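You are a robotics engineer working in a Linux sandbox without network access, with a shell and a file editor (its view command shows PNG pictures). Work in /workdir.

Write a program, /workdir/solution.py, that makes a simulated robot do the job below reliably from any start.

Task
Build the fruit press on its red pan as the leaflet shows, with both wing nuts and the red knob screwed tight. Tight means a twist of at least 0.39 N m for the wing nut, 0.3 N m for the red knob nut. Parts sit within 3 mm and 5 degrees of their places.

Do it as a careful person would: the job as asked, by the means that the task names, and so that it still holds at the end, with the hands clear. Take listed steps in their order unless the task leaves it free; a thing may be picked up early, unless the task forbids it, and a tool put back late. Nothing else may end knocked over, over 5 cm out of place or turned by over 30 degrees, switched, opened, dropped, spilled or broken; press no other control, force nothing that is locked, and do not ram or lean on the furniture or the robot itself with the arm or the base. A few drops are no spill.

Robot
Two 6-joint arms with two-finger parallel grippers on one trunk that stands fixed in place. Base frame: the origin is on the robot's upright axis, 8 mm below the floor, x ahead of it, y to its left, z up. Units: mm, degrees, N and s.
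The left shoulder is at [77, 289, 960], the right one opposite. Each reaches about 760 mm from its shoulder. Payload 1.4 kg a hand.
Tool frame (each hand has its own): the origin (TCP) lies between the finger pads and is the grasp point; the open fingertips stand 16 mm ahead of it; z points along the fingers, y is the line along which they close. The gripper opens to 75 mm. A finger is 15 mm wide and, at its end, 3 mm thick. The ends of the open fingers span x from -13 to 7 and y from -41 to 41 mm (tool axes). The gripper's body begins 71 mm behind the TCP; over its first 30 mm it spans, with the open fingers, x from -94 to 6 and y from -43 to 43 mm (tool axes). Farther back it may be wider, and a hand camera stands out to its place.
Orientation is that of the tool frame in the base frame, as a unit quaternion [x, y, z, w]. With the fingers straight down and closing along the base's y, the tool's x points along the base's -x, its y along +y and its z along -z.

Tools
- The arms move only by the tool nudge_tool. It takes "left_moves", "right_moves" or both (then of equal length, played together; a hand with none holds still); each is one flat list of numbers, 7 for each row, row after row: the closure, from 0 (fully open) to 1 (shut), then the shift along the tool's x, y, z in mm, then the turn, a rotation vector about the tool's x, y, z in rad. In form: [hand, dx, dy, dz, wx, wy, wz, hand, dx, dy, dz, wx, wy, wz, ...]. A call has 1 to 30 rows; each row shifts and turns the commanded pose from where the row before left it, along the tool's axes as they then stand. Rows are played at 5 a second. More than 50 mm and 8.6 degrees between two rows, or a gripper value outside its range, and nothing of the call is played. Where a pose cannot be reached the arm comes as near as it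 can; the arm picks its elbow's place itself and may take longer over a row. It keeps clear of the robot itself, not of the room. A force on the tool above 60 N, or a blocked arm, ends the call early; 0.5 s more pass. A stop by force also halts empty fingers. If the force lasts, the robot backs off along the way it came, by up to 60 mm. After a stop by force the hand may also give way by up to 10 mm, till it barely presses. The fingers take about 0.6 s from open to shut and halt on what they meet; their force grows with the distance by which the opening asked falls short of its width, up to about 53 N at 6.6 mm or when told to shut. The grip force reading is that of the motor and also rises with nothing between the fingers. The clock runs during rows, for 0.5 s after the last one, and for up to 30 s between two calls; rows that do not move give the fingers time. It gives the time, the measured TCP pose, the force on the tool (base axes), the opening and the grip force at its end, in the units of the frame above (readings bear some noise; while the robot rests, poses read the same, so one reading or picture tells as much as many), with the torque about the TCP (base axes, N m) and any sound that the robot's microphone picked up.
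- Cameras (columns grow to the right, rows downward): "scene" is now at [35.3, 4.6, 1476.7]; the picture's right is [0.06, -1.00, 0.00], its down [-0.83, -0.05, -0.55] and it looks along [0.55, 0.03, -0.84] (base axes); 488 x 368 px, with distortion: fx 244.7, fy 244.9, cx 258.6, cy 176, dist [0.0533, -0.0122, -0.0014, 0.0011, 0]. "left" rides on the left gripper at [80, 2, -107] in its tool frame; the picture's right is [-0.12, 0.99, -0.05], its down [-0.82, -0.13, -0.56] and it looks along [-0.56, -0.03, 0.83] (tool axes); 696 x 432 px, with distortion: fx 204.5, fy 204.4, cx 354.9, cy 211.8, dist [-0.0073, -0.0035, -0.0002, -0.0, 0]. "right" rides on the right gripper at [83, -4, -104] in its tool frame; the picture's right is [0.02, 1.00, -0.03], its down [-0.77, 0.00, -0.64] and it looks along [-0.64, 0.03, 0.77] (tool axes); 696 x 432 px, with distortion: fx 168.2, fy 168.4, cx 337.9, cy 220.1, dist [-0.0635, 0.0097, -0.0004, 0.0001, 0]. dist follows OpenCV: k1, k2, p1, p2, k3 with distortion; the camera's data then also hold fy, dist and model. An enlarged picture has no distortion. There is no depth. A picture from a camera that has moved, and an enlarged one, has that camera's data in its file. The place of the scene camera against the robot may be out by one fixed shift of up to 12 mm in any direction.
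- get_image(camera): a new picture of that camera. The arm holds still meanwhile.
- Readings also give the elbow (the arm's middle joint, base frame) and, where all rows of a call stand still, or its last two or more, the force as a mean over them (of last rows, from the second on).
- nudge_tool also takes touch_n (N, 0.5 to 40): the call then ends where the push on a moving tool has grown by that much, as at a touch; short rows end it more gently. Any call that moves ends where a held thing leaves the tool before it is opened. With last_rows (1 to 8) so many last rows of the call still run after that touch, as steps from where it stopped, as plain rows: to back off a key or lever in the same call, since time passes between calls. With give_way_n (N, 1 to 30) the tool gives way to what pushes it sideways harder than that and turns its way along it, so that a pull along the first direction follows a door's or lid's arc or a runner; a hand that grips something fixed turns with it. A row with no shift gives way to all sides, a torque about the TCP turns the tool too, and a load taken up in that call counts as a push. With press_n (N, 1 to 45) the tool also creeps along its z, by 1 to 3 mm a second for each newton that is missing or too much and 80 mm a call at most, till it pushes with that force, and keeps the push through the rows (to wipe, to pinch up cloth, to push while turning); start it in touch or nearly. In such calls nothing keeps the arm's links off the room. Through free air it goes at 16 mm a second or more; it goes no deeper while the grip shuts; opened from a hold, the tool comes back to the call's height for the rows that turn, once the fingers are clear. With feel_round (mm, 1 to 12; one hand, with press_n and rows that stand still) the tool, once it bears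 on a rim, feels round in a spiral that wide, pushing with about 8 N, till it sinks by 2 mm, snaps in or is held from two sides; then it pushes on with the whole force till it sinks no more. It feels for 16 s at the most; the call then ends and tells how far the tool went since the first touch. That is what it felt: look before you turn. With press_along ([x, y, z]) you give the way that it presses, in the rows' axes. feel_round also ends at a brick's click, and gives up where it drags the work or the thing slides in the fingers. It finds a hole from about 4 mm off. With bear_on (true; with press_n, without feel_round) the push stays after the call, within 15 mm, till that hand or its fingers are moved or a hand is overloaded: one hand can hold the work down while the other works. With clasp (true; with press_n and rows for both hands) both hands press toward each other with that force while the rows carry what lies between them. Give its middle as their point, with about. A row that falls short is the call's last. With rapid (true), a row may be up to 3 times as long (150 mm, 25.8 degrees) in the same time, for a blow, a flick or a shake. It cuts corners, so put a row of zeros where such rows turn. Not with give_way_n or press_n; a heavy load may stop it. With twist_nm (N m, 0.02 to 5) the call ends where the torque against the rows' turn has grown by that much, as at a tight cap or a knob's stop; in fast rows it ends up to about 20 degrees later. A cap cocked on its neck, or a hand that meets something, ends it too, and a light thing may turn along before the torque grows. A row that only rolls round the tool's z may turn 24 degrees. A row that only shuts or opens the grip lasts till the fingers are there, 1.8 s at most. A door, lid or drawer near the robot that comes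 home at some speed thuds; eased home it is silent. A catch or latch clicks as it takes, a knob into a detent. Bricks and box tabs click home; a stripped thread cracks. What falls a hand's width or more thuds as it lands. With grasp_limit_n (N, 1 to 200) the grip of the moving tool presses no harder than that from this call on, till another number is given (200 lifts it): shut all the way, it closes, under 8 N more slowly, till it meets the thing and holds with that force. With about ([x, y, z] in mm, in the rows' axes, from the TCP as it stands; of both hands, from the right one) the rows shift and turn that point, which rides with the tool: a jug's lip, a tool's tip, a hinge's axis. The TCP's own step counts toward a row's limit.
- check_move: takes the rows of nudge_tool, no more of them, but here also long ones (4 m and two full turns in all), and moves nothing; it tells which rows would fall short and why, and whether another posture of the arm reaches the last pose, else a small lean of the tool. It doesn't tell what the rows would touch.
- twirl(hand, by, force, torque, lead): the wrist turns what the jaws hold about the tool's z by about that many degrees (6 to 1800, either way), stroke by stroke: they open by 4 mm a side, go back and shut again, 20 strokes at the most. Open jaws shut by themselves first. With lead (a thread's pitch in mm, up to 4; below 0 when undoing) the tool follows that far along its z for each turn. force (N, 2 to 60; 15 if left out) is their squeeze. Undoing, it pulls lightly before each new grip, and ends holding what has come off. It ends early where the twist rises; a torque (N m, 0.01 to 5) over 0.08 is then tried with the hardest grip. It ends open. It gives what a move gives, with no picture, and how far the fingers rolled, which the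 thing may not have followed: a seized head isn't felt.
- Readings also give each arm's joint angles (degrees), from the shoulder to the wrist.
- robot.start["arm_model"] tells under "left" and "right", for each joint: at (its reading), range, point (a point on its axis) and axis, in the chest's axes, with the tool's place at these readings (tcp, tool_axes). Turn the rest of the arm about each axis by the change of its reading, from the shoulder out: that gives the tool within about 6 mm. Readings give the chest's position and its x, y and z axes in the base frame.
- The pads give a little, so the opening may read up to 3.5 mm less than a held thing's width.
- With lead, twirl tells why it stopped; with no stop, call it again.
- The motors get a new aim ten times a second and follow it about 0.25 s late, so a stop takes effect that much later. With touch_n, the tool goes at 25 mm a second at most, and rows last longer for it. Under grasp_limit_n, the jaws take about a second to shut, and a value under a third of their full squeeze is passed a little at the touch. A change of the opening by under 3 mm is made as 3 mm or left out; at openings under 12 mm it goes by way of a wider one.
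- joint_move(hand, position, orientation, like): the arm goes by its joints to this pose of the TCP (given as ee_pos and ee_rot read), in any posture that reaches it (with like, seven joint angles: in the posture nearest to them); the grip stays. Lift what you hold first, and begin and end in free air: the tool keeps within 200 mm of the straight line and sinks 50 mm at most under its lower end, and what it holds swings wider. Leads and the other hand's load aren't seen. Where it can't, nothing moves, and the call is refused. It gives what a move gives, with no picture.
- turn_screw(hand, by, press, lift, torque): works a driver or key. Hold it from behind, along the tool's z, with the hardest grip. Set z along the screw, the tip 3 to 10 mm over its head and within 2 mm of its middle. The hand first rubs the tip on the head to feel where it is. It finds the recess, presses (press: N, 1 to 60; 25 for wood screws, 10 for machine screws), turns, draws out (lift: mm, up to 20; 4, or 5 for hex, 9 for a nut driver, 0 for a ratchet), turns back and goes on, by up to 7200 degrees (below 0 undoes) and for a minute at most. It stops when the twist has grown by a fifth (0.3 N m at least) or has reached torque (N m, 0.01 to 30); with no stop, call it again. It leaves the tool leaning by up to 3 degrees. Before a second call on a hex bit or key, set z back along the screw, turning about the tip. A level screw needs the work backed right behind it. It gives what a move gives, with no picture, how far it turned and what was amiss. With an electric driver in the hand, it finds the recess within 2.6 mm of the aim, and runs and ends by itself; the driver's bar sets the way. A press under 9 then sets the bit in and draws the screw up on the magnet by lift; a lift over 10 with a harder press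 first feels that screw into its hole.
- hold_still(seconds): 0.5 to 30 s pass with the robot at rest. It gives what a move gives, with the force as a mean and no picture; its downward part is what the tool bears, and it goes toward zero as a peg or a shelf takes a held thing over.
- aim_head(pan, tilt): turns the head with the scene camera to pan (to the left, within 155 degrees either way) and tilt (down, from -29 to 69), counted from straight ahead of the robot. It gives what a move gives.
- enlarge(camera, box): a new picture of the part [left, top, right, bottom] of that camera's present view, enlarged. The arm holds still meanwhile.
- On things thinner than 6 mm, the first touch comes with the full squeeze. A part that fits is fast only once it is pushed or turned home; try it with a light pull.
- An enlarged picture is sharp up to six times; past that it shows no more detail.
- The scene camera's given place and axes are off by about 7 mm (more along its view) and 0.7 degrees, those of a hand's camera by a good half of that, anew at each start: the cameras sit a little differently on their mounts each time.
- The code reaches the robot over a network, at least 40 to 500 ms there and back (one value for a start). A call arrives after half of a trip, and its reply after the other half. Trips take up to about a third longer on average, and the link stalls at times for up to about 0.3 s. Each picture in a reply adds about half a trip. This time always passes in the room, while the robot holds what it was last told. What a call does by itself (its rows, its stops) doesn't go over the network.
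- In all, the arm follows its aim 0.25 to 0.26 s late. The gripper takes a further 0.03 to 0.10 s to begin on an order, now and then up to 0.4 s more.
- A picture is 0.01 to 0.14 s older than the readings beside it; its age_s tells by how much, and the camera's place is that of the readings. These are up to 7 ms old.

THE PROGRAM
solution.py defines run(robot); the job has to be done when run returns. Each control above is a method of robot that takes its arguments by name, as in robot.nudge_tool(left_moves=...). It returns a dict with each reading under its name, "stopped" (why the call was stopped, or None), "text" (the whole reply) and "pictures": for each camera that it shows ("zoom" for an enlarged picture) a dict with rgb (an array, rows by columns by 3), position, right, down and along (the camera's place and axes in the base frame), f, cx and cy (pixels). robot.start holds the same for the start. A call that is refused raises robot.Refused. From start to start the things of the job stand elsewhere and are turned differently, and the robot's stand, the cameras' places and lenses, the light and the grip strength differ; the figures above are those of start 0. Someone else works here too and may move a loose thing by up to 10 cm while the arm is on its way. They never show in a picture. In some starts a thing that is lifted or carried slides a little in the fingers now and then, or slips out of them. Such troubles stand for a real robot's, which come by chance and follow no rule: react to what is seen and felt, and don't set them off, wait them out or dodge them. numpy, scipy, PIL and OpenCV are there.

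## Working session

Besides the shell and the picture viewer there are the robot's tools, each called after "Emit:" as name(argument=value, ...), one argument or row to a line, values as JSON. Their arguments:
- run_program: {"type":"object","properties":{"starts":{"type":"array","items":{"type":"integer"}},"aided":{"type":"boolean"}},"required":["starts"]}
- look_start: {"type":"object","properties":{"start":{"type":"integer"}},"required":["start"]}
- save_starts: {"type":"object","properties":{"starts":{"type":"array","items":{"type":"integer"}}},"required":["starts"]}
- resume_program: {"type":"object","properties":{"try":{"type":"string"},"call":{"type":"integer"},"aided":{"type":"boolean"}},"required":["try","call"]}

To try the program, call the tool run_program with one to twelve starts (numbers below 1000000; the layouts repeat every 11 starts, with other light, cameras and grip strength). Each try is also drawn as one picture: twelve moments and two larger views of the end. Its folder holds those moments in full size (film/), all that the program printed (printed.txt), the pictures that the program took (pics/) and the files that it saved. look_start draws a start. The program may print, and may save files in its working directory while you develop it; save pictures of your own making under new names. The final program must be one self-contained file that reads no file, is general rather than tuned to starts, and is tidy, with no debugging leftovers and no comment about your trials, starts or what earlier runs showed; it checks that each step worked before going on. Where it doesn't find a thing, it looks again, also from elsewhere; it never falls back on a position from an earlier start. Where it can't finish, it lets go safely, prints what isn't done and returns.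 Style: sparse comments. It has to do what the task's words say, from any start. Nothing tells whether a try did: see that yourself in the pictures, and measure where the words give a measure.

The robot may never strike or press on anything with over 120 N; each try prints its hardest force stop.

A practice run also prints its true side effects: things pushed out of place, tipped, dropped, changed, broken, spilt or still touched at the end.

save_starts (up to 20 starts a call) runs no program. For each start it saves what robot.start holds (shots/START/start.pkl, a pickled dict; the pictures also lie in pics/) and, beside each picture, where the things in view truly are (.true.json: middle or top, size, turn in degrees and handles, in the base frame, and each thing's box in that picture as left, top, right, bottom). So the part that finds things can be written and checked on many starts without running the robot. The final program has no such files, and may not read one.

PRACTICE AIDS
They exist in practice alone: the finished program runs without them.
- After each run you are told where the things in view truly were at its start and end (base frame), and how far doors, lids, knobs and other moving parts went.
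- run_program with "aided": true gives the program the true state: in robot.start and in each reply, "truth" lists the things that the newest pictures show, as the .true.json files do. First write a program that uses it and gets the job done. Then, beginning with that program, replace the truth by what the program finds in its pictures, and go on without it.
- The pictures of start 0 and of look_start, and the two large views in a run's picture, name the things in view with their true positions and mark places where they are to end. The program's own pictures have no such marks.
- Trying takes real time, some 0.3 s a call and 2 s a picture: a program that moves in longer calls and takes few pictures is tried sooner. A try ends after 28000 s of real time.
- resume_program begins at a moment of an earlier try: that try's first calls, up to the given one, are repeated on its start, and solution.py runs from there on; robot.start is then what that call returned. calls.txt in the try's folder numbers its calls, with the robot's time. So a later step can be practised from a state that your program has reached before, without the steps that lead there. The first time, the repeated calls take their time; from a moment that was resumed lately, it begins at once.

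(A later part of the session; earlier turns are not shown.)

```bash
cd /workdir && cat src/screw.py src/main.py src/shapes.py dev/hook.py tmp/t13.py
```

```text
PITCH, MOST_TURNS = 1.25, 10
TIGHT = {"nut": 0.39, "knob": 0.3}
SNUG, SPARE = 0.15, 0.18


class Screwing:
    """One hand holds the pan while the other turns a nut down, stroke by stroke."""

    def __init__(self, job, thing):
        self.job, self.world, self.thing = job, job.world, thing
        self.holder, self.rim, self.costs = share_out(job.rig, job.world, thing)
        self.arm, self.tilt, self.azimuth = self.holder.other, 0.0, 0.0
        self.span, self.idle = SPAN[thing.kind] * job.world.size, [0.0]

    def grasp(self):
        return turning_grasp(self.thing.kind, self.tilt, self.world.size)

    def tool(self):
        return upright(self.thing.at, self.azimuth) @ self.grasp().tool

    def next_grip(self, sweep):
        """Where a stroke begins, and the width there; a wing nut is taken by its hub or, a quarter turn on, by its wing tips."""
        if self.thing.kind != "nut":
            return sweep.high, self.span
        quarters, rest = divmod(sweep.high + 0.08 - yaw_of(self.thing.pose), np.pi / 2)
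        return sweep.high - max(rest - 0.08, 0), self.span if quarters % 2 else self.grasp().width

    def look(self):
        fit = self.job.eyes.seated(self.thing, self.thing.seat.place, ("scene", self.arm.hand))
        if fit.quality > 0.3:
            self.thing.pose = upright(fit.pose[:3, 3], yaw_of(fit.pose))
        return fit.quality > 0.3

    def go_to(self, tilt, azimuth):
        """Brings the open fingers down around the nut."""
        self.tilt, self.azimuth = tilt, azimuth
        self.job.travel(self.arm, raised(self.tool(), 28))
        self.look()
        self.job.descend(self.arm, self.tool(), 22)

    def swing(self, azimuth, rest=1, **options):
        """Swings the hand round the nut."""
        arm, angle, axis = self.arm, azimuth - self.azimuth, pose(self.thing.at)
        self.azimuth = azimuth
        back = lambda s: axis @ upright([0, 0, 0], (s - 1) * angle) @ inv(axis) @ self.tool()
        stray = gap(arm.goal, back(0))
        arm.goal = self.tool()
        return arm.run(arm.rows(lambda s: arm.joints_for(nudged(back(s), (1 - s) * stray)), turn=0.128), rest, **options)

    def follow(self, start):
        """The shut jaws tell where the nut is and how far it has turned."""
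        thing, tool = self.thing, self.arm.tool()
        across = unit(tool[:3, 1] * [1, 1, 0])
        self.azimuth += wrap(np.arctan2(-across[0], across[1]) - self.azimuth)
        self.arm.goal, angle = tool, self.azimuth - start
        shift = 0.7 * (apply(tool, PAD) - thing.at) @ across * across + UP * PITCH * angle / (2 * np.pi)
        thing.pose = nudged(thing.pose, self.gripped() * np.r_[shift, 0, 0, angle])

    def gripped(self):
        return self.arm.width > 2

    def twist(self):
        arm = self.arm
        return arm.torque[2] + np.cross(arm.tool()[:3, 3] - self.thing.at, arm.force)[2] / 1000

    def tightness(self):
        return self.twist() - np.clip(np.median(self.idle), 0, 0.2)

    def let_go(self):
        felt = self.gripped()
        self.arm.open_to(self.span + GAPE, 1)
        if not self.look() and not felt:
            self.world.things.remove(self.thing)
            raise Trouble(f"the {self.thing.kind} is gone from its thread")

    def run_down(self):
        """Turns the nut until it begins to bind."""
        sweep = free_sweep(self.costs, self.thing.kind)
        self.go_to(sweep.tilt, self.next_grip(sweep)[0])
        for count in range(1, int(MOST_TURNS * 2 * np.pi / (sweep.high - sweep.low))):
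            start, width = self.next_grip(sweep)
            self.job.check(self.swing(start, opening=self.span + GAPE))
            self.arm.trim()
            stopped = self.swing(sweep.low, 2, opening=0, twist_nm=0.25)
            self.idle.append(self.twist())
            self.follow(start)
            if stopped or self.tightness() > SNUG:
                return self.let_go()
            if abs(self.arm.width + 0.5 - width) > 3.5 or count % 6 == 0:
                self.let_go()
        raise Trouble(f"the {self.thing.kind} doesn't come to its seat")

    def bear_on(self):
        """Holds the pan and turns the nut on by small steps; tells the greatest twist that it took."""
        if self.holder.closure < 1:
            self.holder.open_to(0, 1)
        if not 1.5 < self.holder.width < 9:
            raise Trouble("the fingers have missed the pan's rim")
        sweep, wanted = firm_sweep(self.costs, self.thing.kind, yaw_of(self.thing.pose)), TIGHT[self.thing.kind] + SPARE
        self.go_to(sweep.tilt, sweep.high)
        slipped, twist, most = self.arm.open_to(0, 2), 0.0, 0.0
        while self.gripped() and not slipped and most - 0.12 < twist < wanted and self.azimuth > sweep.low:
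            slipped = self.swing(max(sweep.low, self.azimuth - np.clip((wanted - twist) / 2, 0.06, 0.16)), 3)
            twist = self.tightness()
            most = max(most, twist)
        self.follow(sweep.high)
        self.swing(self.azimuth)
        self.let_go()
        return SNUG if slipped else most

    def tighten(self):
        """Tells whether the nut got tight; where the grip yields first, less twist to spare has to do."""
        for spare in np.linspace(SPARE, 0, 6):
            twist = self.bear_on()
            if not SNUG <= twist < TIGHT[self.thing.kind] + spare:
                return twist > SNUG
        raise Trouble(f"the fingers slip on the {self.thing.kind}")

    def take_rim(self):
        """Puts the holding fingers astride the pan's rim, still open."""
        job, holder, rim = self.job, self.holder, self.world.pan.pose @ self.rim
        job.withdraw(self.arm)
        holder.open_to(RIM_GAPE)
        job.travel(holder, raised(rim, 25))
        job.descend(holder, rim, 25)

    def run(self):
        job, holder, arm = self.job, self.holder, self.arm
        self.take_rim()
        arm.open_to(self.span + GAPE)
        for attempt in range(5):
            if attempt or self.world.proud(self.thing, self.thing.seat) > 1:
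                self.run_down()
            if self.tighten() and self.world.proud(self.thing, self.thing.seat) < 3:
                break
        else:
            raise Trouble(f"the {self.thing.kind} doesn't get tight")
        job.check(arm.glide(drawn_in(arm, raised(arm.goal, [35]))[0], 10))
        job.travel(arm, lookout(arm, self.world))
        job.check(holder.glide(raised(holder.goal, 25), 10, opening=RIM_GAPE))


def finish(job, planner, seat):
    """Fills a seat, and screws its part tight if it is a nut."""
    if all(thing.seat is not seat for thing in job.world.things):
        job.fill(planner, seat)
    if seat.kind in TIGHT:
        Screwing(job, next(thing for thing in job.world.things if thing.seat is seat)).run()


def run(robot):
    job, undone = Job(robot), [seat.kind for group in seats(1) for seat in group]
    try:
        job.persist(job.survey)
        for group in seats(job.world.size):
            planner = Planner(job.rig, job.world, group[0].kind)
            for seat in planner.order(group):
                job.persist(lambda: finish(job, planner, seat))
                undone.pop(0)
    except Trouble as trouble:
        print(f"The press is not finished, as {trouble}. Not done: {', '.join(undone)}.")
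    if job.world.things:
        with contextlib.suppress(Trouble):
            job.persist(job.free_hands)


ROD, ROD_TOP, PAN_FLOOR, TRAY = 88.55, 164.0, 17.0, 5.2


def pan_shape():
    def rim(inset, z):
        arc = polygon(51.4 - inset, z, 24)[:7] + [64.9, 27.6, 0]
        return np.vstack([arc, arc[::-1] * [-1, 1, 1], arc * [-1, -1, 1], arc[::-1] * [1, -1, 1]])

    shape = Shape(4)
    shape.solid(rim(4, -PAN_FLOOR), rim(2.1, -8.3), rim(0, 0))
    shape.loops(rim(0, 9.6), rim(2.1, -8.3))
    edges = [rim(0, 0), rim(0, 9.6), rim(4.3, 9.6), rim(7, 0)]
    corners = [0, 3, 6, 7, 10, 13, 14, 17, 20, 21, 24, 27]
    for a, b in zip(corners, np.roll(corners, 1)):
        shape.solid(*[edge[[a, b]] for edge in edges])
    for spout in (0, np.pi):
        shape.solid(*[turned(oblong(-13, 13, 77, 99, z), spout) for z in (-7, 8)])
    for x in (-ROD, ROD):
        shape.round([x, 0, 0], [x, 0, ROD_TOP], 4.6)
        for radius, z in (4.6, 0), (4.6, 146), (3.7, ROD_TOP):
            shape.circle(radius, z, (x, 0))
    return shape


def add_eyes(shape, radius, height, neck, root):
    for side in (-1, 1):
        shape.post(radius, 0, height, (side * ROD, 0), 5.2)
        low, high = [oblong(side * root, side * (ROD - np.sqrt(radius ** 2 - neck ** 2)), -neck, neck, z) for z in (0, height)]
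        shape.solid(low, high)
        shape.lines([*low[::2], *high[::2]], [*low[1::2], *high[1::2]])


def band_shape(inner, outer, eye_height, pockets):
    shape = Shape()
    edges = [octagon(apothem, z) for apothem in (inner, outer) for z in (0, 16.3)]
    shape.loops(*edges)
    shape.lines([*edges[0], *edges[2]], [*edges[1], *edges[3]])
    for k in range(8):
        shape.solid(*[edge[[k - 1, k]] for edge in edges])
        if pockets:
            shape.loops(turned(oblong(46, 58.4, -16.5, 16.5, 16.3), k * np.pi / 4))
    add_eyes(shape, 11.1, eye_height, 6.3, outer)
    return shape


def stave_shape():
    shape = Shape()
    low, high = [oblong(-15.8, 15.8, -5.5, 5.5, z) for z in (2.7, 90.4)]
    foot, top = [oblong(-14, 14, -3.8, 3.8, z) for z in (0, 93.1)]
    shape.solid(foot, low, high, top)
    shape.loops(low, high, top)
    shape.lines(low, high)
    return shape


def turned_shape(step, *posts, bore=0):
    shape = Shape(step)
    for post in posts:
        shape.post(*post, bore=bore)
    return shape


def beam_shape():
    shape = turned_shape(3, (15.7, 0, 21.5), (11.1, 64.4, 68.3))
    add_eyes(shape, 12, 14, 9.8, 12.3)
    shape.round([0, 0, 21.5], [0, 0, 64.4], 7.2)
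    shape.prism(square(5.6, 68.3), square(5.25, 81))
    shape.round([0, 0, 81], [0, 0, 92], 3.5)
    shape.circle(2.9, 92)
    return shape


def nut_shape():
    shape = turned_shape(1.5, (9.4, 0, 12.1), bore=4.9)
    wing = np.array([[9, 0, 3.2], [19.2, 0, 10.2], [21, 0, 22], [13, 0, 22], [9, 0, 12.4]])
    for angle in (0, np.pi):
        shape.prism(turned(wing - [0, 2.05, 0], angle), turned(wing + [0, 2.05, 0], angle))
    return shape


def handle_shape():
    shape = Shape(2)
    shape.prism(square(11.9, 0), square(11.9, 12.4))
    shape.loops(square(6.6, 12.4))
    for way in polygon(1, 0, 4):
        shape.round(11.9 * way + 7.2 * UP, 37 * way + 7.2 * UP, 4.1)
        shape.post(7.25, 3.6, 11, 43.8 * way[:2])
        shape.solid(polygon(7.25, 11, 12, 43.8 * way), polygon(3.7, 14.6, 12, 43.8 * way))
        shape.circle(3.7, 14.6, 43.8 * way[:2])
    return shape


SHAPES = {
    "pan": pan_shape(),
    "ring": band_shape(43.4, 61, 10.3, True),
    "hoop": band_shape(59.2, 61.9, 16, False),
    "stave": stave_shape(),
    "long sleeve": turned_shape(2, (8.75, 0, 60.4), bore=5.15),
    "short sleeve": turned_shape(2, (8.75, 0, 41.5), bore=5.15),
    "plate": turned_shape(3, (42.1, 0, 13.2), (18.5, 15, 18.7), (10.2, 19, 122.6)),
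    "beam": beam_shape(),
    "nut": nut_shape(),
    "handle": handle_shape(),
    "knob": turned_shape(1.5, (8, 0, 7), (15, 7, 18.2)),
}
SYMMETRY = {"pan": 2, "ring": 2, "hoop": 2, "stave": 2, "beam": 2, "nut": 2, "handle": 4}
TIPPED = {"stave": [(90, 0), (90, 90)], "long sleeve": [(90, 0)], "short sleeve": [(90, 0)], "plate": [(106, 0)],
          "beam": [(95, 0)], "nut": [(109, 0), (90, 0)], "knob": [(45, 0), (90, 0)]}
REVERSIBLE = ("stave", "long sleeve", "short sleeve")


def finger_shape():
    """The finger on the tool's +y side with the jaws shut."""
    shape = Shape()
    cuts = [np.array([[back, inner, z], [5.5, inner, z], [5.5, front, z], [max(back, -12), front, z], [back, rear, z]])
            for z, back, inner, front, rear in [(15.5, -7, 0, 3, 3), (0, -20.5, 0, 5, 4), (-12, -31, 0, 9, 5),
                                                (-35, -54, 1, 20, 8), (-46, -72, 2, 27, 12), (-52, -98, 2, 30, 20),
                                                (-70, -98, 2, 30, 20)]]
    for a, b in zip(cuts, cuts[1:]):
        shape.solid(a, b)
    return shape


def palm_shape(camera):
    shape = Shape(7)
    shape.solid(oblong(-95, 6, -44, 44, -56), oblong(-95, 6, -44, 44, -90))
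    shape.solid(oblong(-95, -70, -17, 17, -90), oblong(-95, -70, -17, 17, -112))
    shape.round([-44, 0, -90], [-44, 0, -180], 30)
    x, y, z = camera
    shape.solid(*[oblong(x - 14, x + 18, y - 14, y + 14, z + dz) for dz in (4, -30)])
    shape.solid(*[oblong(-20, x, min(y, 0) - 12, max(y, 0) + 12, z + dz) for dz in (-10, -24)])
    return shape


FINGER = finger_shape()
LINK = Shape()
LINK.solid(polygon(28, -45, 6), polygon(52, 0, 6), polygon(28, 45, 6))
MIRROR = np.diag([1.0, -1, 1, 1])


def jaws(tool, width):
    return [(FINGER, tool @ side @ pose([0, width / 2, 0])) for side in (np.eye(4), MIRROR)]
import pickle, time, traceback, os
np.set_printoptions(precision=1, suppress=True, linewidth=220)
LOG = open('log.txt', 'w', buffering=1); T0 = time.time()
class Spy:
    def __init__(s, robot, n=0): s._r, s.start, s.Refused, s.n, s.t, s.truth = robot, robot.start, robot.Refused, n, 0, None
    def __getattr__(s, name):
        def call(**k):
            r = getattr(s._r, name)(**k); s.n += 1; s.t = r.get('time_s', s.t); s.last = r
            if r.get('truth'): s.truth = r['truth']
            extra = [l for l in r['text'].split('\n') if not l.startswith(('time_s', 'left_', 'right_', 'chest', 'head pan', 'left joints', 'right joints', 'truth', 'stops so far'))]
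            if name not in ('enlarge', 'get_image') and (r.get('stopped') or extra): log('  !!', name, r.get('stopped'), str(extra)[:300])
            return r
        return call
SPY = None
def log(*a): print(f'{SPY.n:4d} {SPY.t:5.0f} {time.time()-T0:5.0f}', *a, file=LOG)
def pg(a, b):
    g = gap(a, b); return f'{g[:3]}{np.degrees(g[3:])}'
def after(cls, name, fn):
    old = getattr(cls, name)
    def new(s, *a, **k):
        r = old(s, *a, **k); fn(s, r, *a); return r
    setattr(cls, name, new)
def vd(v): return dict(jpg=cv2.imencode('.jpg', v.rgb, [1, 93])[1], f=v.f, centre=v.centre, pose=v.pose)
def state(job):
    w, rig = job.world, job.rig; m = job.move
    return dict(n=SPY.n, scene=rig.scene, lens=rig.lens, arms={h: {k: v for k, v in a.__dict__.items() if k not in ('rig', 'palm')} for h, a in rig.arms.items()},
        world={k: getattr(w, k) for k in ('size', 'table', 'clutter', 'flats', 'plinth', 'clearings', 'letdowns')}, homes=[t.home for t in w.things], last=job.last and job.last.thing in w.things and mv(w, job.last), things=[(t.kind, t.pose, t.seat and tuple(t.seat)) for t in w.things], grip=job.grip, spot=job.spot, bench=job.eyes.bench,
        move=m and mv(w, m))
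def mv(w, m): return (m.cost, m.arm.hand, w.things.index(m.thing), tuple(m.grasp), *m[4:])
def save(job, tag=''):
    pickle.dump(state(job) | dict(backdrop=getattr(job, 'packed', None)), open(f'state{SPY.n}.pkl', 'wb')); log('STATE', SPY.n, tag)
def restore(robot, S):
    job = Job.__new__(Job); rig = job.rig = Rig.__new__(Rig); w = job.world = World(); rig.robot, rig.scene, rig.lens, rig.arms, rig.reply = robot, S['scene'], S['lens'], {}, None
    for h, d in S['arms'].items():
        a = rig.arms[h] = Arm.__new__(Arm); a.__dict__.update(d); a.rig = rig; a.palm = palm_shape(a.mount[:3, 3])
    w.__dict__.update(S['world']); w.resize(w.size)
    for k, p, s in S['things']:
        t = Thing(k, w.shapes[k], p); w.things.append(t)
        t.seat = s and min((x for g in seats(w.size) for x in g if x.kind == k), key=lambda x: norm(x.place[:3, 3] - s[1][:3, 3]))
    m = S['move']; job.move = m and Move(m[0], rig.arms[m[1]], w.things[m[2]], Grasp(*m[3]), *m[4:]); job.grip = S['grip']; job.spot = S.get('spot'); job.eyes = Eyes(rig, w)
    m = S.get('last'); job.last = Move(m[0], rig.arms[m[1]], w.things[m[2]], Grasp(*m[3]), *m[4:]) if m else None
    job.eyes.bench = S.get('bench', job.eyes.bench)
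    if S.get('backdrop') is not None: w.backdrop = tones(cv2.imdecode(S['backdrop'][0], 1)), cv2.imdecode(S['backdrop'][1], 0) > 0
    job.packed = S.get('backdrop')
    for t, h in zip(w.things, S.get('homes', [])): t.home = h
    return job
JOB = None; VIEWS = []
def keep(tag, thing, fit):
    if os.path.exists(f'look{SPY.n}_{tag}.pkl'): return
    pickle.dump(dict(views=[vd(v) for v in VIEWS], state=state(JOB), thing=JOB.world.things.index(thing), fit=tuple(fit), truth=SPY.truth), open(f'look{SPY.n}_{tag}.pkl', 'wb'))
def qual(fit): return f'q{fit.quality:.2f} s{fit.seen:.1f}'
def _look(s, r, *a): VIEWS[:] = r
after(Eyes, 'look', _look)
after(Eyes, 'survey', lambda s, r: log('survey size %.3f' % s.world.size, len(s.world.things)))
after(World, 'remember', lambda s, r, v: setattr(JOB, 'packed', (cv2.imencode('.jpg', v.rgb, [1, 97])[1], cv2.imencode('.png', np.uint8(s.backdrop[1]))[1])))
after(Job, 'survey', lambda s, r: save(s, 'surveyed'))
after(Job, 'fill', lambda s, r, *a: save(s))
after(Screwing, 'run', lambda s, r, *a: save(s.job))
after(Job, 'recover', lambda s, r: save(s, 'recovered'))
def before(cls, name, fn):
    old = getattr(cls, name)
    def new(s, *a, **k):
        fn(s, *a); return old(s, *a, **k)
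    setattr(cls, name, new)
def _trouble(s, msg):
    Exception.__init__(s, msg); log('TROUBLE', msg, [f.name for f in traceback.extract_stack()[-8:-1] if f.name != 'new']); print(SPY.n, msg[:70])
    global WOES; WOES += 1
    if WOES > MOST_WOES: raise RuntimeError('too many troubles')
WOES, MOST_WOES, SEEKING = 0, 6, [0]
Trouble.__init__ = _trouble
before(Job, 'recover', lambda s: save(s, 'to recover'))
def _seek(s, spots, views):
    if spots: log('  SEEK', np.array(spots)); pickle.dump(dict(views=[vd(v) for v in views], state=state(s), thing=0, fit=(None,) * 4, truth=SPY.truth), open(f'look{SPY.n}_seek.pkl', 'wb'))
before(Job, 'seek', _seek)
_find = World.find
def find(s, kinds, views, *a):
    n = len(s.things); t0 = time.process_time(); _find(s, kinds, views, *a); SEEKING[0] += time.process_time() - t0
    if SEEKING[0] > 420: raise RuntimeError('seeking too long')
    if a[1] < 0.45 and kinds not in ALIKE[:3] or len(a) > 3:
        for t in s.things[n:]:
            s.things.remove(t); log('  FOUND', t.kind, t.at, 'up %.2f' % t.pose[2, 2], 'least', a[1], qual(s.pin_down(t.kind, t.pose, views))); s.things.append(t)
World.find = find
after(Eyes, 'anchor', lambda s, r, v: log('    anchor', qual(r), pg(r.pose, s.world.pan.pose)))
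after(World, 'move_press', lambda s, r, p: log('    PRESS MOVED', p[:3, 3], np.degrees(yaw_of(p)).round(1)))
after(Eyes, 'in_hand', lambda s, r, a, t, v, *k: (log('    in_hand', qual(r), pg(inv(a.tool()) @ r.pose, inv(a.tool()) @ t.pose)), keep('hand', t, r)))
after(Eyes, 'standing', lambda s, r, t, *a: (log('    standing', qual(r), pg(r.pose, t.pose)), keep('stand', t, r)))
after(Eyes, 'seated', lambda s, r, t, p, *a: (log('  SEATED', t.kind, qual(r), pg(inv(s.world.pan.pose) @ r.pose, p)), keep('seat', t, r)))
after(Planner, 'next_move', lambda s, r, *a: log('MOVE', r[0].thing.kind, r[0].thing.at, r[0].arm.hand, 'direct' if r[1] else 'STAGE', f'cost {r[0].cost:.1f} tilt {np.degrees(np.arcsin(-r[0].grasp.tool[2,0])):.0f} w {r[0].grasp.width:.1f} short {r[0].short:.1f}'))
after(Job, 'pick', lambda s, r, m: log('    gripped', m.arm.width, m.arm.miss(), m.arm.force))
after(Job, 'aim', lambda s, r, *a: log('    aimed', s.move.arm.miss(), s.move.arm.force))
after(Job, 'sink', lambda s, r, h, *a: log(f'    sink {h:.1f}', s.move.arm.miss(), s.move.arm.force, s.move.arm.width))
after(Arm, 'shake', lambda s, r, *a: log('    SHAKEN'))
def tr(name): return [(t['centre'], t.get('yaw')) for t in SPY.truth or [] if name in t['name']]
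after(Screwing, '__init__', lambda s, r, *a: log('SCREW', s.thing.kind, s.arm.hand, np.degrees(free_sweep(s.costs, s.thing.kind)[1:])))
before(Screwing, 'bear_on', lambda s: log('  BEAR yaw %.0f' % np.degrees(yaw_of(s.thing.pose)), np.array(firm_sweep(s.costs, s.thing.kind, yaw_of(s.thing.pose))) * [1, 57.3, 57.3, 57.3]))
after(Job, 'descend', lambda s, r, a, *k: log('    descended', pg(a.goal, a.tool()), a.force))
after(Screwing, 'bear_on', lambda s, r: log('  BORE %.2f held' % r, s.holder.width, pg(s.holder.goal, s.holder.tool()), s.holder.force))
after(Screwing, 'swing', lambda s, r, *a: log(f'    swing {np.degrees(s.azimuth):.0f}', pg(s.arm.goal, s.arm.tool()), s.arm.force, f'tw {s.twist():.2f} w', s.arm.width, 'G', SPY.last[s.arm.hand + '_gripper_force'], 'H', gap(s.holder.goal, s.holder.tool())[[0, 1, 5]] * [1, 1, 57.3]))
after(Screwing, 'follow', lambda s, r, *a: log('  STROKE F', pg(inv(s.world.pan.pose) @ s.thing.pose, s.thing.seat.place)))
after(Screwing, 'look', lambda s, r: log('    pan', tr('pan')))
def begin(robot, resume=None):
    global SPY, JOB
    import glob
    S = resume and pickle.load(open(resume, 'rb'))
    if not S and robot.start['time_s'] > 1:
        Q = {h: fused_joints(h, robot.start) for h in SIDE}
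        A = [pickle.load(open(p, 'rb')) for p in sorted(glob.glob('/workdir/runs/*/state*.pkl'), reverse=True)]
        D = [max(np.abs(a['q'] - Q[h]).max() for h, a in S['arms'].items()) for S in A]; S = A[np.argmin(D)]
        print('state', S['n'], min(D)); assert min(D) < 0.01
    SPY = Spy(robot, S['n'] if S else 0)
    JOB = restore(SPY, S) if S else Job(SPY)
    return JOB
def run(robot):
    job=begin(robot); w=job.world
    try:
        if not w.things: job.persist(job.survey)
        elif job.last or job.move: job.recover()
        for group in seats(w.size):
            kind=group[0].kind; P=Planner(job.rig,w,kind); todo=[]
            for s in group:
                own=[t for t in w.of(kind) if t.seat and np.allclose(t.seat.place,s.place)]
                if not own: todo.append(s)
                elif kind in TIGHT and gap(own[0].pose,w.pan.pose@s.place)[2]>1.5: own[0].seat=s; job.persist(lambda: finish(job,P,s))
            for seat in P.order(todo): job.persist(lambda: finish(job,P,seat))
            if 'extra' in globals(): extra(job,kind)
        print('ALL DONE',SPY.n,SPY.t)
        job.free_hands()
    except Exception as e:
        log(traceback.format_exc()); print('FAILED',repr(e)); save(job)
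    if w.things:
        V=job.eyes.look(apply(w.pan.pose,w.press().corners)); keep('end',w.pan,Fit(w.pan.pose,0,0,1))
```

```bash
cd /workdir && cat src/survey.py dev/look.py dev/lg.sh dev/ed.py
```

```text
COUNTS = {"ring": 1, "hoop": 1, "plate": 1, "beam": 1, "handle": 1, "knob": 1, "nut": 2, "stave": 8,
          "long sleeve": 2, "short sleeve": 2}
ALIKE = [["ring", "hoop"], ["plate"], ["beam"], ["handle"], ["knob"], ["nut"], ["stave"], ["long sleeve", "short sleeve"]]
BENCH = np.array([[150, -640], [870, 620]])
LEVEL, ASKEW = [8, 8, 2, 0.004, 0.004, 0.3], [5, 5, 2, 0.05, 0.05, 0.2]
PLINTH = Shape(10)
PLINTH.solid(oblong(-300, 0, -425, 425, -60), oblong(-300, 0, -425, 425, 0))
PLINTH.solid(*[polygon(56, z, 12, (-100, -300)) for z in (0, 70)])
PLINTH.solid(*[polygon(56, z, 12, (-100, 300)) for z in (0, 70)])
PLINTH.lines(*[np.array([[0, y, 0], [0, y, -60]]) for y in (-400, 400)])


def turns(kind, step, lying=False):
    """Yaws that tell a part's attitudes apart."""
    count = 1 + (kind in REVERSIBLE) if lying else SYMMETRY.get(kind)
    return np.arange(0, 2 * np.pi / count - 1e-6, np.radians(step)) if count else [0.0]


def best_views(views, point, radius, number):
    """The views that show the place around the point best, from different sides."""
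    probes = point + np.vstack([polygon(radius, 15, 8), polygon(radius / 2, 40, 4)])
    worth = []
    for view in views:
        uv, depth = view.project(probes)
        seen = view.inside(uv) & (depth > 30)
        for other, at in view.blocks:
            if seen.any():
                seen &= ~other.hides(apply(inv(at), probes), apply(inv(at), view.eye), 0)
        worth.append(seen.mean() ** 2 * min(1.5, view.f / np.linalg.norm(view.eye - point)))
    worth, ways, chosen = np.array(worth), unit([view.eye - point for view in views]), []
    while len(chosen) < number and worth.max() > 0.06:
        k = worth.argmax()
        chosen.append(views[k])
        worth *= np.clip(np.linalg.norm(ways - ways[k], axis=1) / 0.5, 0, 1)
    return chosen


def tones(rgb):
    return cv2.GaussianBlur(np.log(rgb.astype(np.float32) + 20), (0, 0), 1.5)


def roughness(picture):
    return np.hypot(*[norm(slope) for slope in np.gradient(picture, axis=(0, 1))])


class Thing:
    def __init__(self, kind, shape, place):
        self.kind, self.shape, self.pose = kind, shape, place
        self.home, self.seat = place, None

    @property
    def at(self):
        return self.pose[:3, 3]

    def corners(self):
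        return apply(self.pose, self.shape.corners)

    def around(self, margin):
        """Points that enclose the part with a margin."""
        return np.vstack([self.corners() + margin * way for way in [*np.eye(3), *-np.eye(3)]])

    def variants(self, count):
        """Its pose, and if that would show, the same turned by count small steps either way."""
        if self.kind not in SYMMETRY and not tipped(self.pose):
            return self.pose[None]
        middle = self.corners().mean(axis=0)
        step = 2 / norm((self.corners() - middle)[:, :2]).max()
        return upright(middle, step * np.arange(-count, count + 1)) @ pose(-middle) @ self.pose


class World:
    """The parts, and the table that they stand on."""

    def __init__(self):
        self.things, self.shapes, self.size, self.table = [], dict(SHAPES), 1.0, 742.0
        self.clutter, self.flats, self.plinth = np.zeros((0, 3)), np.zeros((0, 3)), pose([154, 0, 857])
        self.clearings, self.letdowns, self.backdrop = np.zeros((0, 3)), [], None

    @property
    def pan(self):
        return self.things[0]

    def of(self, kind):
        return [thing for thing in self.things if thing.kind == kind]

    def missing(self, kind):
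        return COUNTS[kind] - len(self.of(kind))

    def doubt(self, kind, place):
        """How often a part of this kind has given trouble at this place."""
        middle = self.shapes[kind].corners.mean(axis=0)
        return sum(kind == other and norm(apply(place, middle) - apply(at, middle)) < 8 for other, at in self.letdowns)

    def blocks(self, *but):
        return [(thing.shape, thing.pose) for thing in self.things if thing not in but]

    def built(self):
        return [thing for thing in self.things if thing is self.pan or thing.seat]

    def loose(self):
        return [thing for thing in self.things[1:] if not thing.seat]

    def press(self):
        """The pan and what has been put on it, as one shape in the pan's frame."""
        shape = Shape()
        for thing in self.built():
            shape.add(thing.shape, inv(self.pan.pose) @ thing.pose)
        return shape

    def proud(self, thing, seat):
        """How much higher a part sits in its seat than those that are already on the press do in theirs."""
        def rise(part, place):
            return np.mean(part.corners()[:, 2] - apply(self.pan.pose @ place, part.shape.corners)[:, 2])

        return rise(thing, seat.place) - np.median([0.7] + [rise(other, other.seat.place) for other in self.built()[1:]])

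    def move_press(self, place):
        change = place @ inv(self.pan.pose)
        for thing in self.built():
            thing.pose = change @ thing.pose

    def resize(self, size):
        self.size = size
        self.shapes = {kind: shape.scaled(size) for kind, shape in SHAPES.items()}
        for thing in self.things:
            thing.shape = self.shapes[thing.kind]

    def rest(self, kind):
        """Heights above the table at which a part may stand."""
        return {"pan": [PAN_FLOOR * self.size], "beam": [12.2 * self.size]}.get(kind, [TRAY, 0.0])

    def possible(self, kind, place, scene):
        """Whether a part can be at the place: not inside another, nor where the scene shows only the bare room."""
        shape = self.shapes[kind]
        if any(np.mean(thing.shape.distance(apply(inv(thing.pose) @ place, shape.core)) < 1) > 0.05
               for thing in self.things if norm(thing.at - place[:3, 3]) < 250):
            return False
        if scene.fresh is None:
            return True
        points, _, share = visible(shape, place, scene, self.blocks())
        u, v = scene.project(points)[0].astype(int).T
        return share < 0.25 or scene.fresh[v, u].mean() > 0.65

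    def attitudes(self, kind):
        """The ways in which a part may stand or lie on a flat top."""
        corners, ways = self.shapes[kind].corners, [np.eye(4)]
        for tip, spin in np.radians(TIPPED.get(kind, [])):
            turn = rot_x(tip) @ rot_z(spin)
            ways.append(pose(-np.r_[turn[:2] @ corners.mean(axis=0), (corners @ turn[2]).min()], turn))
        return ways

    def proposals(self, kind, views, area, heights, number, attitude=np.eye(4)):
        """Likely places of a part within the area, the best first."""
        shape, found = self.shapes[kind], []
        radius = norm(apply(attitude, shape.corners)[:, :2]).max()
        cell = 4.0 if kind == "pan" else 3.0 if radius > 80 else 2.0
        counts = np.ceil((area[1] - area[0]) / (90 * cell)).astype(int)
        tile = (area[1] - area[0]) / counts
        for index in np.ndindex(*counts):
            middle = np.r_[area[0] + tile * (np.array(index) + 0.5), self.table]
            own = best_views(views, middle, 0.4 * tile.max(), 2 if radius > 40 else 4)
            places = [upright(middle + UP * z, yaw) @ attitude for z in heights
                      for yaw in turns(kind, min(12, np.degrees(1.8 * cell / radius)), tipped(attitude))]
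            if own:
                scores = scan(shape, places, own, cell, int(tile.max() / 2 / cell) + 2, most=60)
                found += peaks(scores, places, cell, number)
        free = (place for _, place in sorted(found, key=lambda f: -f[0]) if self.possible(kind, place, views[0]))
        return list(itertools.islice(free, number))

    def pin_down(self, kind, place, views):
        """Fits a part that stands or lies near the place."""
        thing, lying = Thing(kind, self.shapes[kind], place), tipped(place)
        middle, low = thing.corners()[:, :2].mean(axis=0), thing.corners()[:, 2].min()
        blocks = [block for block in self.blocks() if norm(block[1][:3, 3] - thing.at) < 250]
        views = best_views(views, np.r_[middle, low], 0.6 * norm(thing.corners()[:, :2] - middle).max(), 6)
        if not views:
            return Fit(place, 0.0, 0.0, 1.0)
        heights = np.arange(0, 22, TRAY) if lying else self.rest(kind)
        places = np.vstack([raised(thing.variants(2), self.table + z - low) for z in heights])
        start = peaks(scan(thing.shape, places, views[:4], 1.3, 6, blocks=blocks), places, 1.3, 1)[0][1]
        return refine(thing.shape, start, views, ASKEW if lying else LEVEL, blocks, (3, 2, 1.2, 0.7)[not lying:])

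    def find(self, kinds, views, area, least, spare=5, lying=False):
        """Adds the missing parts of these kinds, as far as the views show them."""
        worth = lambda found: merit(found[1]) - 0.05 * self.doubt(found[0], found[1].pose)
        fits = [(kind, self.pin_down(kind, place, views)) for kind in kinds if self.missing(kind)
                for attitude in self.attitudes(kind)[:None if lying else 1]
                for place in self.proposals(kind, views, area, [np.mean(self.rest(kind))],
                                            2 * self.missing(kind) + spare, attitude)]
        still_open = lambda found: self.missing(found[0]) and self.possible(found[0], found[1].pose, views[0])
        while fits := list(filter(still_open, fits)):
            kind, best = max(fits, key=worth)
            if worth((kind, best)) < least:
                return
            thing = Thing(kind, self.shapes[kind], best.pose)
            self.things.append(thing)
            fits = [(kind, self.pin_down(kind, fit.pose, views) if norm(fit.pose[:3, 3] - thing.at) < 70 else fit)
                    for kind, fit in filter(still_open, fits)]

    def find_plinth(self, views):
        """The front edge of the robot's own stand, which may overhang the table."""
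        axes = np.eye(3)[::2]
        place = peaks(scan(PLINTH, [self.plinth], views, 3, 7, axes), [self.plinth], 3, 1, axes)[0][1]
        self.plinth = refine(PLINTH, place, views, [5, 0.01, 5, 0.01, 0.0001, 0.01], widths=(3, 2)).pose

    def find_pan(self, scene, views):
        """The pan gives the table's height and the size of all parts."""
        rough = likeliest(SHAPES["pan"], self.proposals("pan", [scene], BENCH, [5, 17, 35], 3), [scene],
                          [10, 10, 30, 0.01, 0.01, 0.2], (), widths=(6, 4, 2.5, 1.5)).pose
        own = best_views(views, rough[:3, 3], 70, 10)
        trials = [(size, pose(scene.eye + size * (rough[:3, 3] - scene.eye), rough[:3, :3])) for size in np.arange(0.89, 1.13, 0.005)]
        size, place = max(trials, key=lambda t: scan(SHAPES["pan"].scaled(t[0]), [t[1]], own, 3.0).item())
        for heights in range(-24, 25, 6), [0]:
            fit = likeliest(SHAPES["pan"].scaled(size), raised(place, heights), own, [5, 5, 5, 0.02, 0.02, 0.05, 0.02], (),
                            widths=(3, 2, 1.2, 0.7))
            size, place = size * fit.size, fit.pose
        if fit.quality < 0.3:
            raise Trouble("the pan is not in sight")
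        self.resize(size)
        self.things.append(Thing("pan", self.shapes["pan"], place))
        self.table = place[2, 3] - PAN_FLOOR * size

    def level(self, views):
        """Refits what has been found, and gives the change of frame that makes the table level."""
        rows, wanted, weights, sizes = [], [], [], []
        for thing in self.things:
            radius = np.abs(thing.shape.corners).max()
            own = best_views(views, thing.at, 0.6 * radius, 10)
            fit = refine(thing.shape, thing.pose, own, [3, 3, 5, 0.02, 0.02, 0.05, 0.01], self.blocks(thing), (2, 1.2, 0.7))
            thing.pose = fit.pose
            if radius > 90:
                sizes.append(fit.size)
            normal = fit.pose[:3, 2]
            rows += [[1, *(thing.at[:2] - [450, 0])], [0, 1, 0], [0, 0, 1]]
            wanted += [thing.at[2] - self.rest(thing.kind)[0], -normal[0], -normal[1]]
            weights += [1 / 0.6, radius / 0.6, radius / 0.6]
        rows, wanted, weights = np.array(rows), np.array(wanted), np.array(weights)
        trust = weights
        for _ in range(8):
            plane = np.linalg.lstsq(rows * trust[:, None], wanted * trust, rcond=None)[0]
            trust = weights / np.hypot(1, weights * (rows @ plane - wanted))
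        self.resize(self.size * np.median(sizes))
        self.table = plane[0]
        pivot = pose([450, 0, plane[0]])
        change = nudged(pivot, np.array([0, 0, 0, -plane[2], plane[1], 0])) @ inv(pivot)
        for thing in self.things:
            thing.pose = upright(apply(change, thing.at), yaw_of(change @ thing.pose))
        for view in views:
            view.rebase(change)
        self.clutter, self.plinth = apply(change, self.clutter), change @ self.plinth
        return change

    def remember(self, scene):
        """Keeps a picture of the room with the parts left out."""
        parts = np.zeros(scene.valid.shape, np.uint8)
        for thing in self.things:
            for solid in thing.shape.solids:
                cv2.fillConvexPoly(parts, cv2.convexHull(np.int32(scene.project(apply(thing.pose, solid.corners))[0])), 1)
        self.backdrop = tones(scene.rgb), parts > 0

    def changes(self, scene):
        """Where the scene shows anything but the bare room."""
        room, unknown = self.backdrop
        change = roughness(tones(scene.rgb) - room)
        return ndimage.binary_dilation((change > max(0.012, 3.5 * np.median(change)) + 0.15 * roughness(room)) | unknown,
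                                       iterations=4)

    def tidy(self):
        """Keeps those points of the clutter that belong to something else that stands on the table."""
        points = self.clutter[(self.clutter[:, 2] > self.table + 16) & (self.clutter[:, 0] > 250)]
        for thing in self.things:
            points = points[thing.shape.distance(apply(inv(thing.pose), points)) > 20]
        self.clutter = points[(norm(points[:, None] - points) < 45).sum(axis=1) >= 4]

    def find_flats(self, scene):
        """Bare patches of table or tray among the parts, and the wider ones that the large parts will leave."""
        grid = np.moveaxis(np.mgrid[BENCH[0, 0]:BENCH[1, 0], BENCH[0, 1]:BENCH[1, 1]], 0, -1)
        uv = scene.project(np.dstack([grid, np.full(grid.shape[:2], self.table + 2)]))[0]
        plan = cv2.remap(scene.rgb, uv.astype(np.float32), None, cv2.INTER_LINEAR)
        rough = roughness(plan := tones(plan)) > 0.045
        among = np.zeros(rough.shape, np.uint8)
        outline = cv2.convexHull(np.int32([thing.at[1::-1] - BENCH[0, ::-1] for thing in self.things]))
        cv2.fillConvexPoly(among, outline, 1)
        cv2.fillConvexPoly(among, cv2.convexHull(np.int32(self.pan.corners()[:, 1::-1] - BENCH[0, ::-1])), 0)
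        flat = (ndimage.distance_transform_edt(scene.inside(uv) & ~rough) > 21) & (among > 0) & (grid % 6 == 0).all(axis=2)
        green = plan[..., 1] - plan[..., 0]
        tray = green[tuple(np.int32(self.of("hoop")[0].at[:2] - BENCH[0]))]
        on_tray = green[flat] > (tray + np.percentile(green[flat], 20)) / 2
        self.flats = np.c_[grid[flat], self.table + TRAY * on_tray]
        self.clearings = np.array([self.of(kind)[0].at for kind in ("ring", "hoop", "plate")])
import os; os.environ['OPENBLAS_NUM_THREADS']='1'
import sys; sys.path.insert(0,'/workdir/dev')
from util import *
import lib
_src=open('/workdir/dev/hook.py').read()
exec(_src[_src.index('def restore'):_src.index('JOB = None')]); exec(_src[_src.index('def pg'):_src.index('def after')])
def getlook(path):
    D=pickle.load(open(path,'rb')); job=restore(None,D['state']); rig,w=job.rig,job.world
    blocks=[(PLINTH,w.plinth)]+[b for a in rig.arms.values() for b in a.blocks()]
    views=[]
    for d in D['views']:
        v=View(cv2.imdecode(d['jpg'],1),d['f'],d['centre'],d['pose']); v.blocks=blocks; v.name=min(['scene','left','right'],key=lambda n:norm(rig.camera(n)[:3,3]-v.eye)); views.append(v)
    return D,job,views,w.things[D['thing']],Fit(*D['fit'])
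def draw(path,size=640):
    D,job,views,t,fit=getlook(path); t.pose=fit.pose
    return [label(overlay(v,job.world.blocks(),v.blocks,size=size),v.name+' '+pg(v.pose,job.rig.camera(v.name))) for v in views]
if __name__=='__main__':
    ims=[i for p in sys.argv[2:] for i in draw(f'/workdir/runs/{sys.argv[1]}/look{p}.pkl',int(os.environ.get('SZ',620)))]
    sheet(ims,int(os.environ.get('COLS',3)))
cut -c1-135 /workdir/runs/$1/log.txt | grep -v "anchor\|STROKE F\|w [56][0-9]\.\|w 4[5-7]\.\| pan \[" | awk '{ if ($0 ~ /tw -?0\.0/) n++; else {if (n) print "   ... " n " free"; n=0; print}}'
def sub(f,a,b):
    f=f if '/' in f else f'/workdir/src/{f}.py'
    s=open(f).read(); assert s.count(a)==1,(f,a,s.count(a)); open(f,'w').write(s.replace(a,b))
def cut(f,a,b,new):
    """replace from marker a up to (not including) marker b"""
    f=f if '/' in f else f'/workdir/src/{f}.py'
    s=open(f).read(); assert s.count(a)==1,(f,a,s.count(a)); i=s.index(a); j=s.index(b,i+1) if b else len(s); open(f,'w').write(s[:i]+new+s[j:])
```

```bash
cd /workdir && awk '$1>=545' runs/034_start12/log.txt | cut -c1-260 | head -70; echo; awk '$1>=424 && $1<=480' runs/034_start11/log.txt | cut -c1-200 | head -60
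```

```text
 545  1087  1431     swing -9 [0.8 0.5 1.2][ 0.1 -0.3 -4.2] [ 0.4 -1.2  0.9] tw 0.65 w 19.1 G 58.4 H [-0.2  0.6  0.3]
 545  1087  1431   STROKE F [-0.2 -0.4 -1.2][  0.    0.  125.6]
 546  1088  1435     swing -5 [ 0.7 -0.4  1.3][ 0.  -0.3 -0.2] [-1.8 -1.2 -1.1] tw -0.05 w 19.1 G 59.2 H [-0.2  0.6  0.4]
 549  1089  1442     anchor q0.54 s0.5 [-0.4  0.4  0. ][ 0.   0.  -0.4]
 549  1089  1443   SEATED nut q0.61 s1.8 [-0.2 -0.1 -1.3][  0.2  -0.2 119.8]
 549  1089  1443     pan [([387.0, -153.0, 843.0], -96.0)]
 549  1089  1443   BORE 0.61 held 5.2 [-0.3  0.6  0.9][-0.1  0.4  0.3] [-1.   0.7  0.4]
 552  1100  1469 STATE 552 
 552  1100  1473 MOVE nut [ 171.4 -235.2  748.1] right STAGE cost 9.3 tilt -15 w 19.5 short 0.0
 558  1117  1482     standing q0.71 s0.2 [-0.4 -0.1  0. ][-0.   0.  -1.3]
 561  1123  1485     descended [ 1.   0.7 -1.4][-0.  -0.3 -0.2] [0.6 0.  4.7]
 562  1125  1487     gripped 19.1 [ 1.3  1.4 -0.9] [-0.3  0.   2.5]
 566  1130  1495     in_hand q0.57 s1.8 [-3.5  0.1  1.3][  0.8 -26.4  -3.2]
 567  1133  1496   !! nudge_tool None ['right hand out of reach, approached as far as the arm can: row 4 (row 4: joint 4 at its end (1 is at the shoulder); short by 2.0 mm and 6.0 degrees)']
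 568  1134  1497 TROUBLE the arm fell short ['fill', 'put_down', 'aim', 'settle', 'run']
 568  1134  1497 STATE 568 to recover
 569  1140  1506   !! nudge_tool None ["right hand out of reach, approached as far as the arm can: row 20 (row 20: the arm would meet the robot's body; short by 3.0 mm and 0.0 degrees)", 'the right forearm leant on something, up to 34 N']
 570  1140  1514   !! joint_move None ['the right forearm leant on something, up to 22 N']
 570  1140  1514 TROUBLE the arm fell short ['recover', 'free_hands', 'put_down', 'travel', 'run']
 570  1140  1514 STATE 570 to recover
 571  1144  1530   !! nudge_tool None ['the right forearm leant on something, up to 39 N']
 571  1144  1530 TROUBLE the arm touched something ['recover', 'free_hands', 'put_down', 'travel', 'run']
 571  1144  1530 STATE 571 to recover
 572  1147  1547   !! nudge_tool stopped in row 12 (right hand): the arm was blocked; the commanded pose is now the measured one ['the right forearm leant on something, up to 43 N', 'stopped in row 12 (right hand): the arm was blocked; the commanded pose is no
 572  1147  1547 TROUBLE the arm touched something ['recover', 'free_hands', 'put_down', 'travel', 'run']
 572  1147  1547 STATE 572 to recover
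 573  1151  1562   !! nudge_tool None ['the right forearm leant on something, up to 37 N']
 573  1151  1562 TROUBLE the arm touched something ['recover', 'free_hands', 'put_down', 'travel', 'run']
 573  1151  1562 STATE 573 to recover
 574  1155  1583   !! nudge_tool None ['the right forearm leant on something, up to 37 N']
 574  1155  1583 TROUBLE the arm touched something ['recover', 'free_hands', 'put_down', 'travel', 'run']
 574  1155  1583 STATE 574 to recover
 575  1157  1594   !! nudge_tool None ['right hand out of reach, approached as far as the arm can: row 5 (row 5: joint 4 at its end (1 is at the shoulder); short by 16.0 mm and 0.0 degrees)', 'the right forearm leant on something, up to 47 N']
 576  1158  1595 TROUBLE the arm fell short ['recover', 'free_hands', 'put_down', 'travel', 'run']
 576  1158  1595 Traceback (most recent call last):
  File "solution.py", line 2554, in run
    for seat in P.order(todo): job.persist(lambda: finish(job,P,seat))
                               ~~~~~~~~~~~^^^^^^^^^^^^^^^^^^^^^^^^^^^^
  File "solution.py", line 2237, in persist
    self.recover()
    ~~~~~~~~~~~~^^
  File "solution.py", line 2472, in new
    fn(s, *a); return old(s, *a, **k)
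                      ~~~^^^^^^^^^^^^
  File "solution.py", line 2430, in new
    r = old(s, *a, **k); fn(s, r, *a); return r
  File "solution.py", line 2215, in recover
    self.free_hands()
    ~~~~~~~~~~~~~~~^^
  File "solution.py", line 2174, in free_hands
    self.put_down()
    ~~~~~~~~~~~~~^^
  File "solution.py", line 2109, in put_down
    self.travel(self.move.arm, self.target(25) @ self.grip)
    ~~~~~~~~~~~^^^^^^^^^^^^^^^^^^^^^^^^^^^^^^^^^^^^^^^^^^^^
  File "solution.py", line 2024, in travel
    self.check(arm.run(rows))
               ~~~~~~~^^^^^^
  File "solution.py", line 322, in run
    raise Trouble("the arm fell short")
          ~~~~~~~^^^^^^^^^^^^^^^^^^^^^^
  File "solution.py", line 2477, in _trouble
    if WOES > MOST_WOES: raise RuntimeError('too many troubles')
                         ^^^^^^^^^^^^^^^^^^^^^^^^^^^^^^^^^^^^^^^
RuntimeError: too many troubles
 576  1158  1595 STATE 576 

 426   758   911     anchor q0.51 s2.2 [ 0.4  0.1 -0.3][ 0. -0.  0.]
 426   758   911   SEATED long sleeve q0.61 s1.7 [-0.   1.1  0. ][-0.3  0.1  0. ]
 426   758   911 STATE 426 
 426   758   914 MOVE hoop [403.1 364.9 752.8] left direct cost 2.7 tilt 30 w 2.7 short 20.0
 430   768   921     standing q0.65 s1.4 [-0.  -0.4  0.7][-0.  -0.1  0.1]
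 433   774   924     descended [ 0.8  0.7 -0.3][-0.1 -0.1  0. ] [-0.5  0.9  0. ]
 434   775   926     gripped 2.0 [0.8 0.7 0.9] [ 0.4 -0.2  1.9]
 438   780   933     anchor q0.44 s2.0 [ 0.8  0.5 -0.8][-0.   0.   0.3]
 438   780   934     in_hand q0.64 s2.0 [-0.1 -1.6  2.2][ 0.6 -0.2 -0. ]
 441   788   941     aimed [ 0.2  0.2 -1.5] [ 3.8 -1.4 -0.4]
 443   794   955     SHAKEN
 443   794   955     sink 81.9 [0.1 0.3 1.2] [ 1.  -1.9 -0.2] 2.0
 444   796   958     sink 51.0 [-0.   0.1 -3.8] [-0.3 -1.2 -0.7] 2.0
 445   798   963     sink 20.0 [-0.7  0.1 -2.7] [-3.1 -0.1  0.2] 2.0
 450   801   968     anchor q0.49 s2.0 [ 0.8  0.4 -0.7][ 0. -0.  0.]
 450   801   970   SEATED hoop q0.64 s2.1 [-0.9 -0.4 20.1][-4.4  2.   0.6]
 450   801   970 TROUBLE the hoop doesn't sit in its place ['<module>', 'run', 'persist', '<lambda>', 'finish', 'fill']
 450   801   970 STATE 450 to recover
 466   810   985     anchor q0.54 s2.4 [ 0.8  0.3 -0.6][ 0. -0.  0.]
 466   810   986     standing q0.61 s2.7 [ 0.8  0.1 -0.3][-0.  -0.3 -0.1]
 466   810   986     standing q0.81 s1.0 [ 0.5 -0.  -0.7][-0.  -0.1 -0. ]
 466   810   986     standing q0.78 s1.3 [ 0.  -0.  -0.2][-0.1  0.2 -0. ]
 466   810   986     standing q0.77 s1.0 [-0.2  0.1  0.4][-0.1 -0.1 -0. ]
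 466   810   987     standing q0.81 s1.0 [-0.1  0.1  0.2][ 0.  0. -0.]
 466   810   987     standing q0.68 s1.0 [0.3 0.1 0.1][-0.   0.   0.2]
 466   810   987     standing q0.89 s1.0 [-0.1  0.  -0.1][ 0.  0. -0.]
 466   810   987     standing q0.88 s1.0 [-0.4  0.1 -0. ][0.  0.1 0. ]
 466   810   987     standing q0.81 s1.0 [-0.   0.1  0. ][0.  0.  0.1]
 466   810   987 STATE 466 recovered
 466   810   987 MOVE hoop [568.1  80.2 857.1] left direct cost 6.5 tilt 38 w 2.7 short 18.0
 470   823   995     standing q0.62 s1.3 [-0.4  0.6  0.4][0.1 0.1 0.1]
 473   829   998     descended [-0.1 -0.6  0.2][-0.1 -0.1 -0.1] [-0.4  0.2  0.5]
 474   831  1001     gripped 1.6 [0.3 0.1 1.4] [-0.6  0.5  1.5]
 478   833  1009     anchor q0.50 s2.0 [ 0.3  0.  -0.2][ 0.  0. -0.]
 478   833  1009     in_hand q0.61 s2.0 [0.9 0.2 1.1][ 0.5 -0.  -0.4]
```

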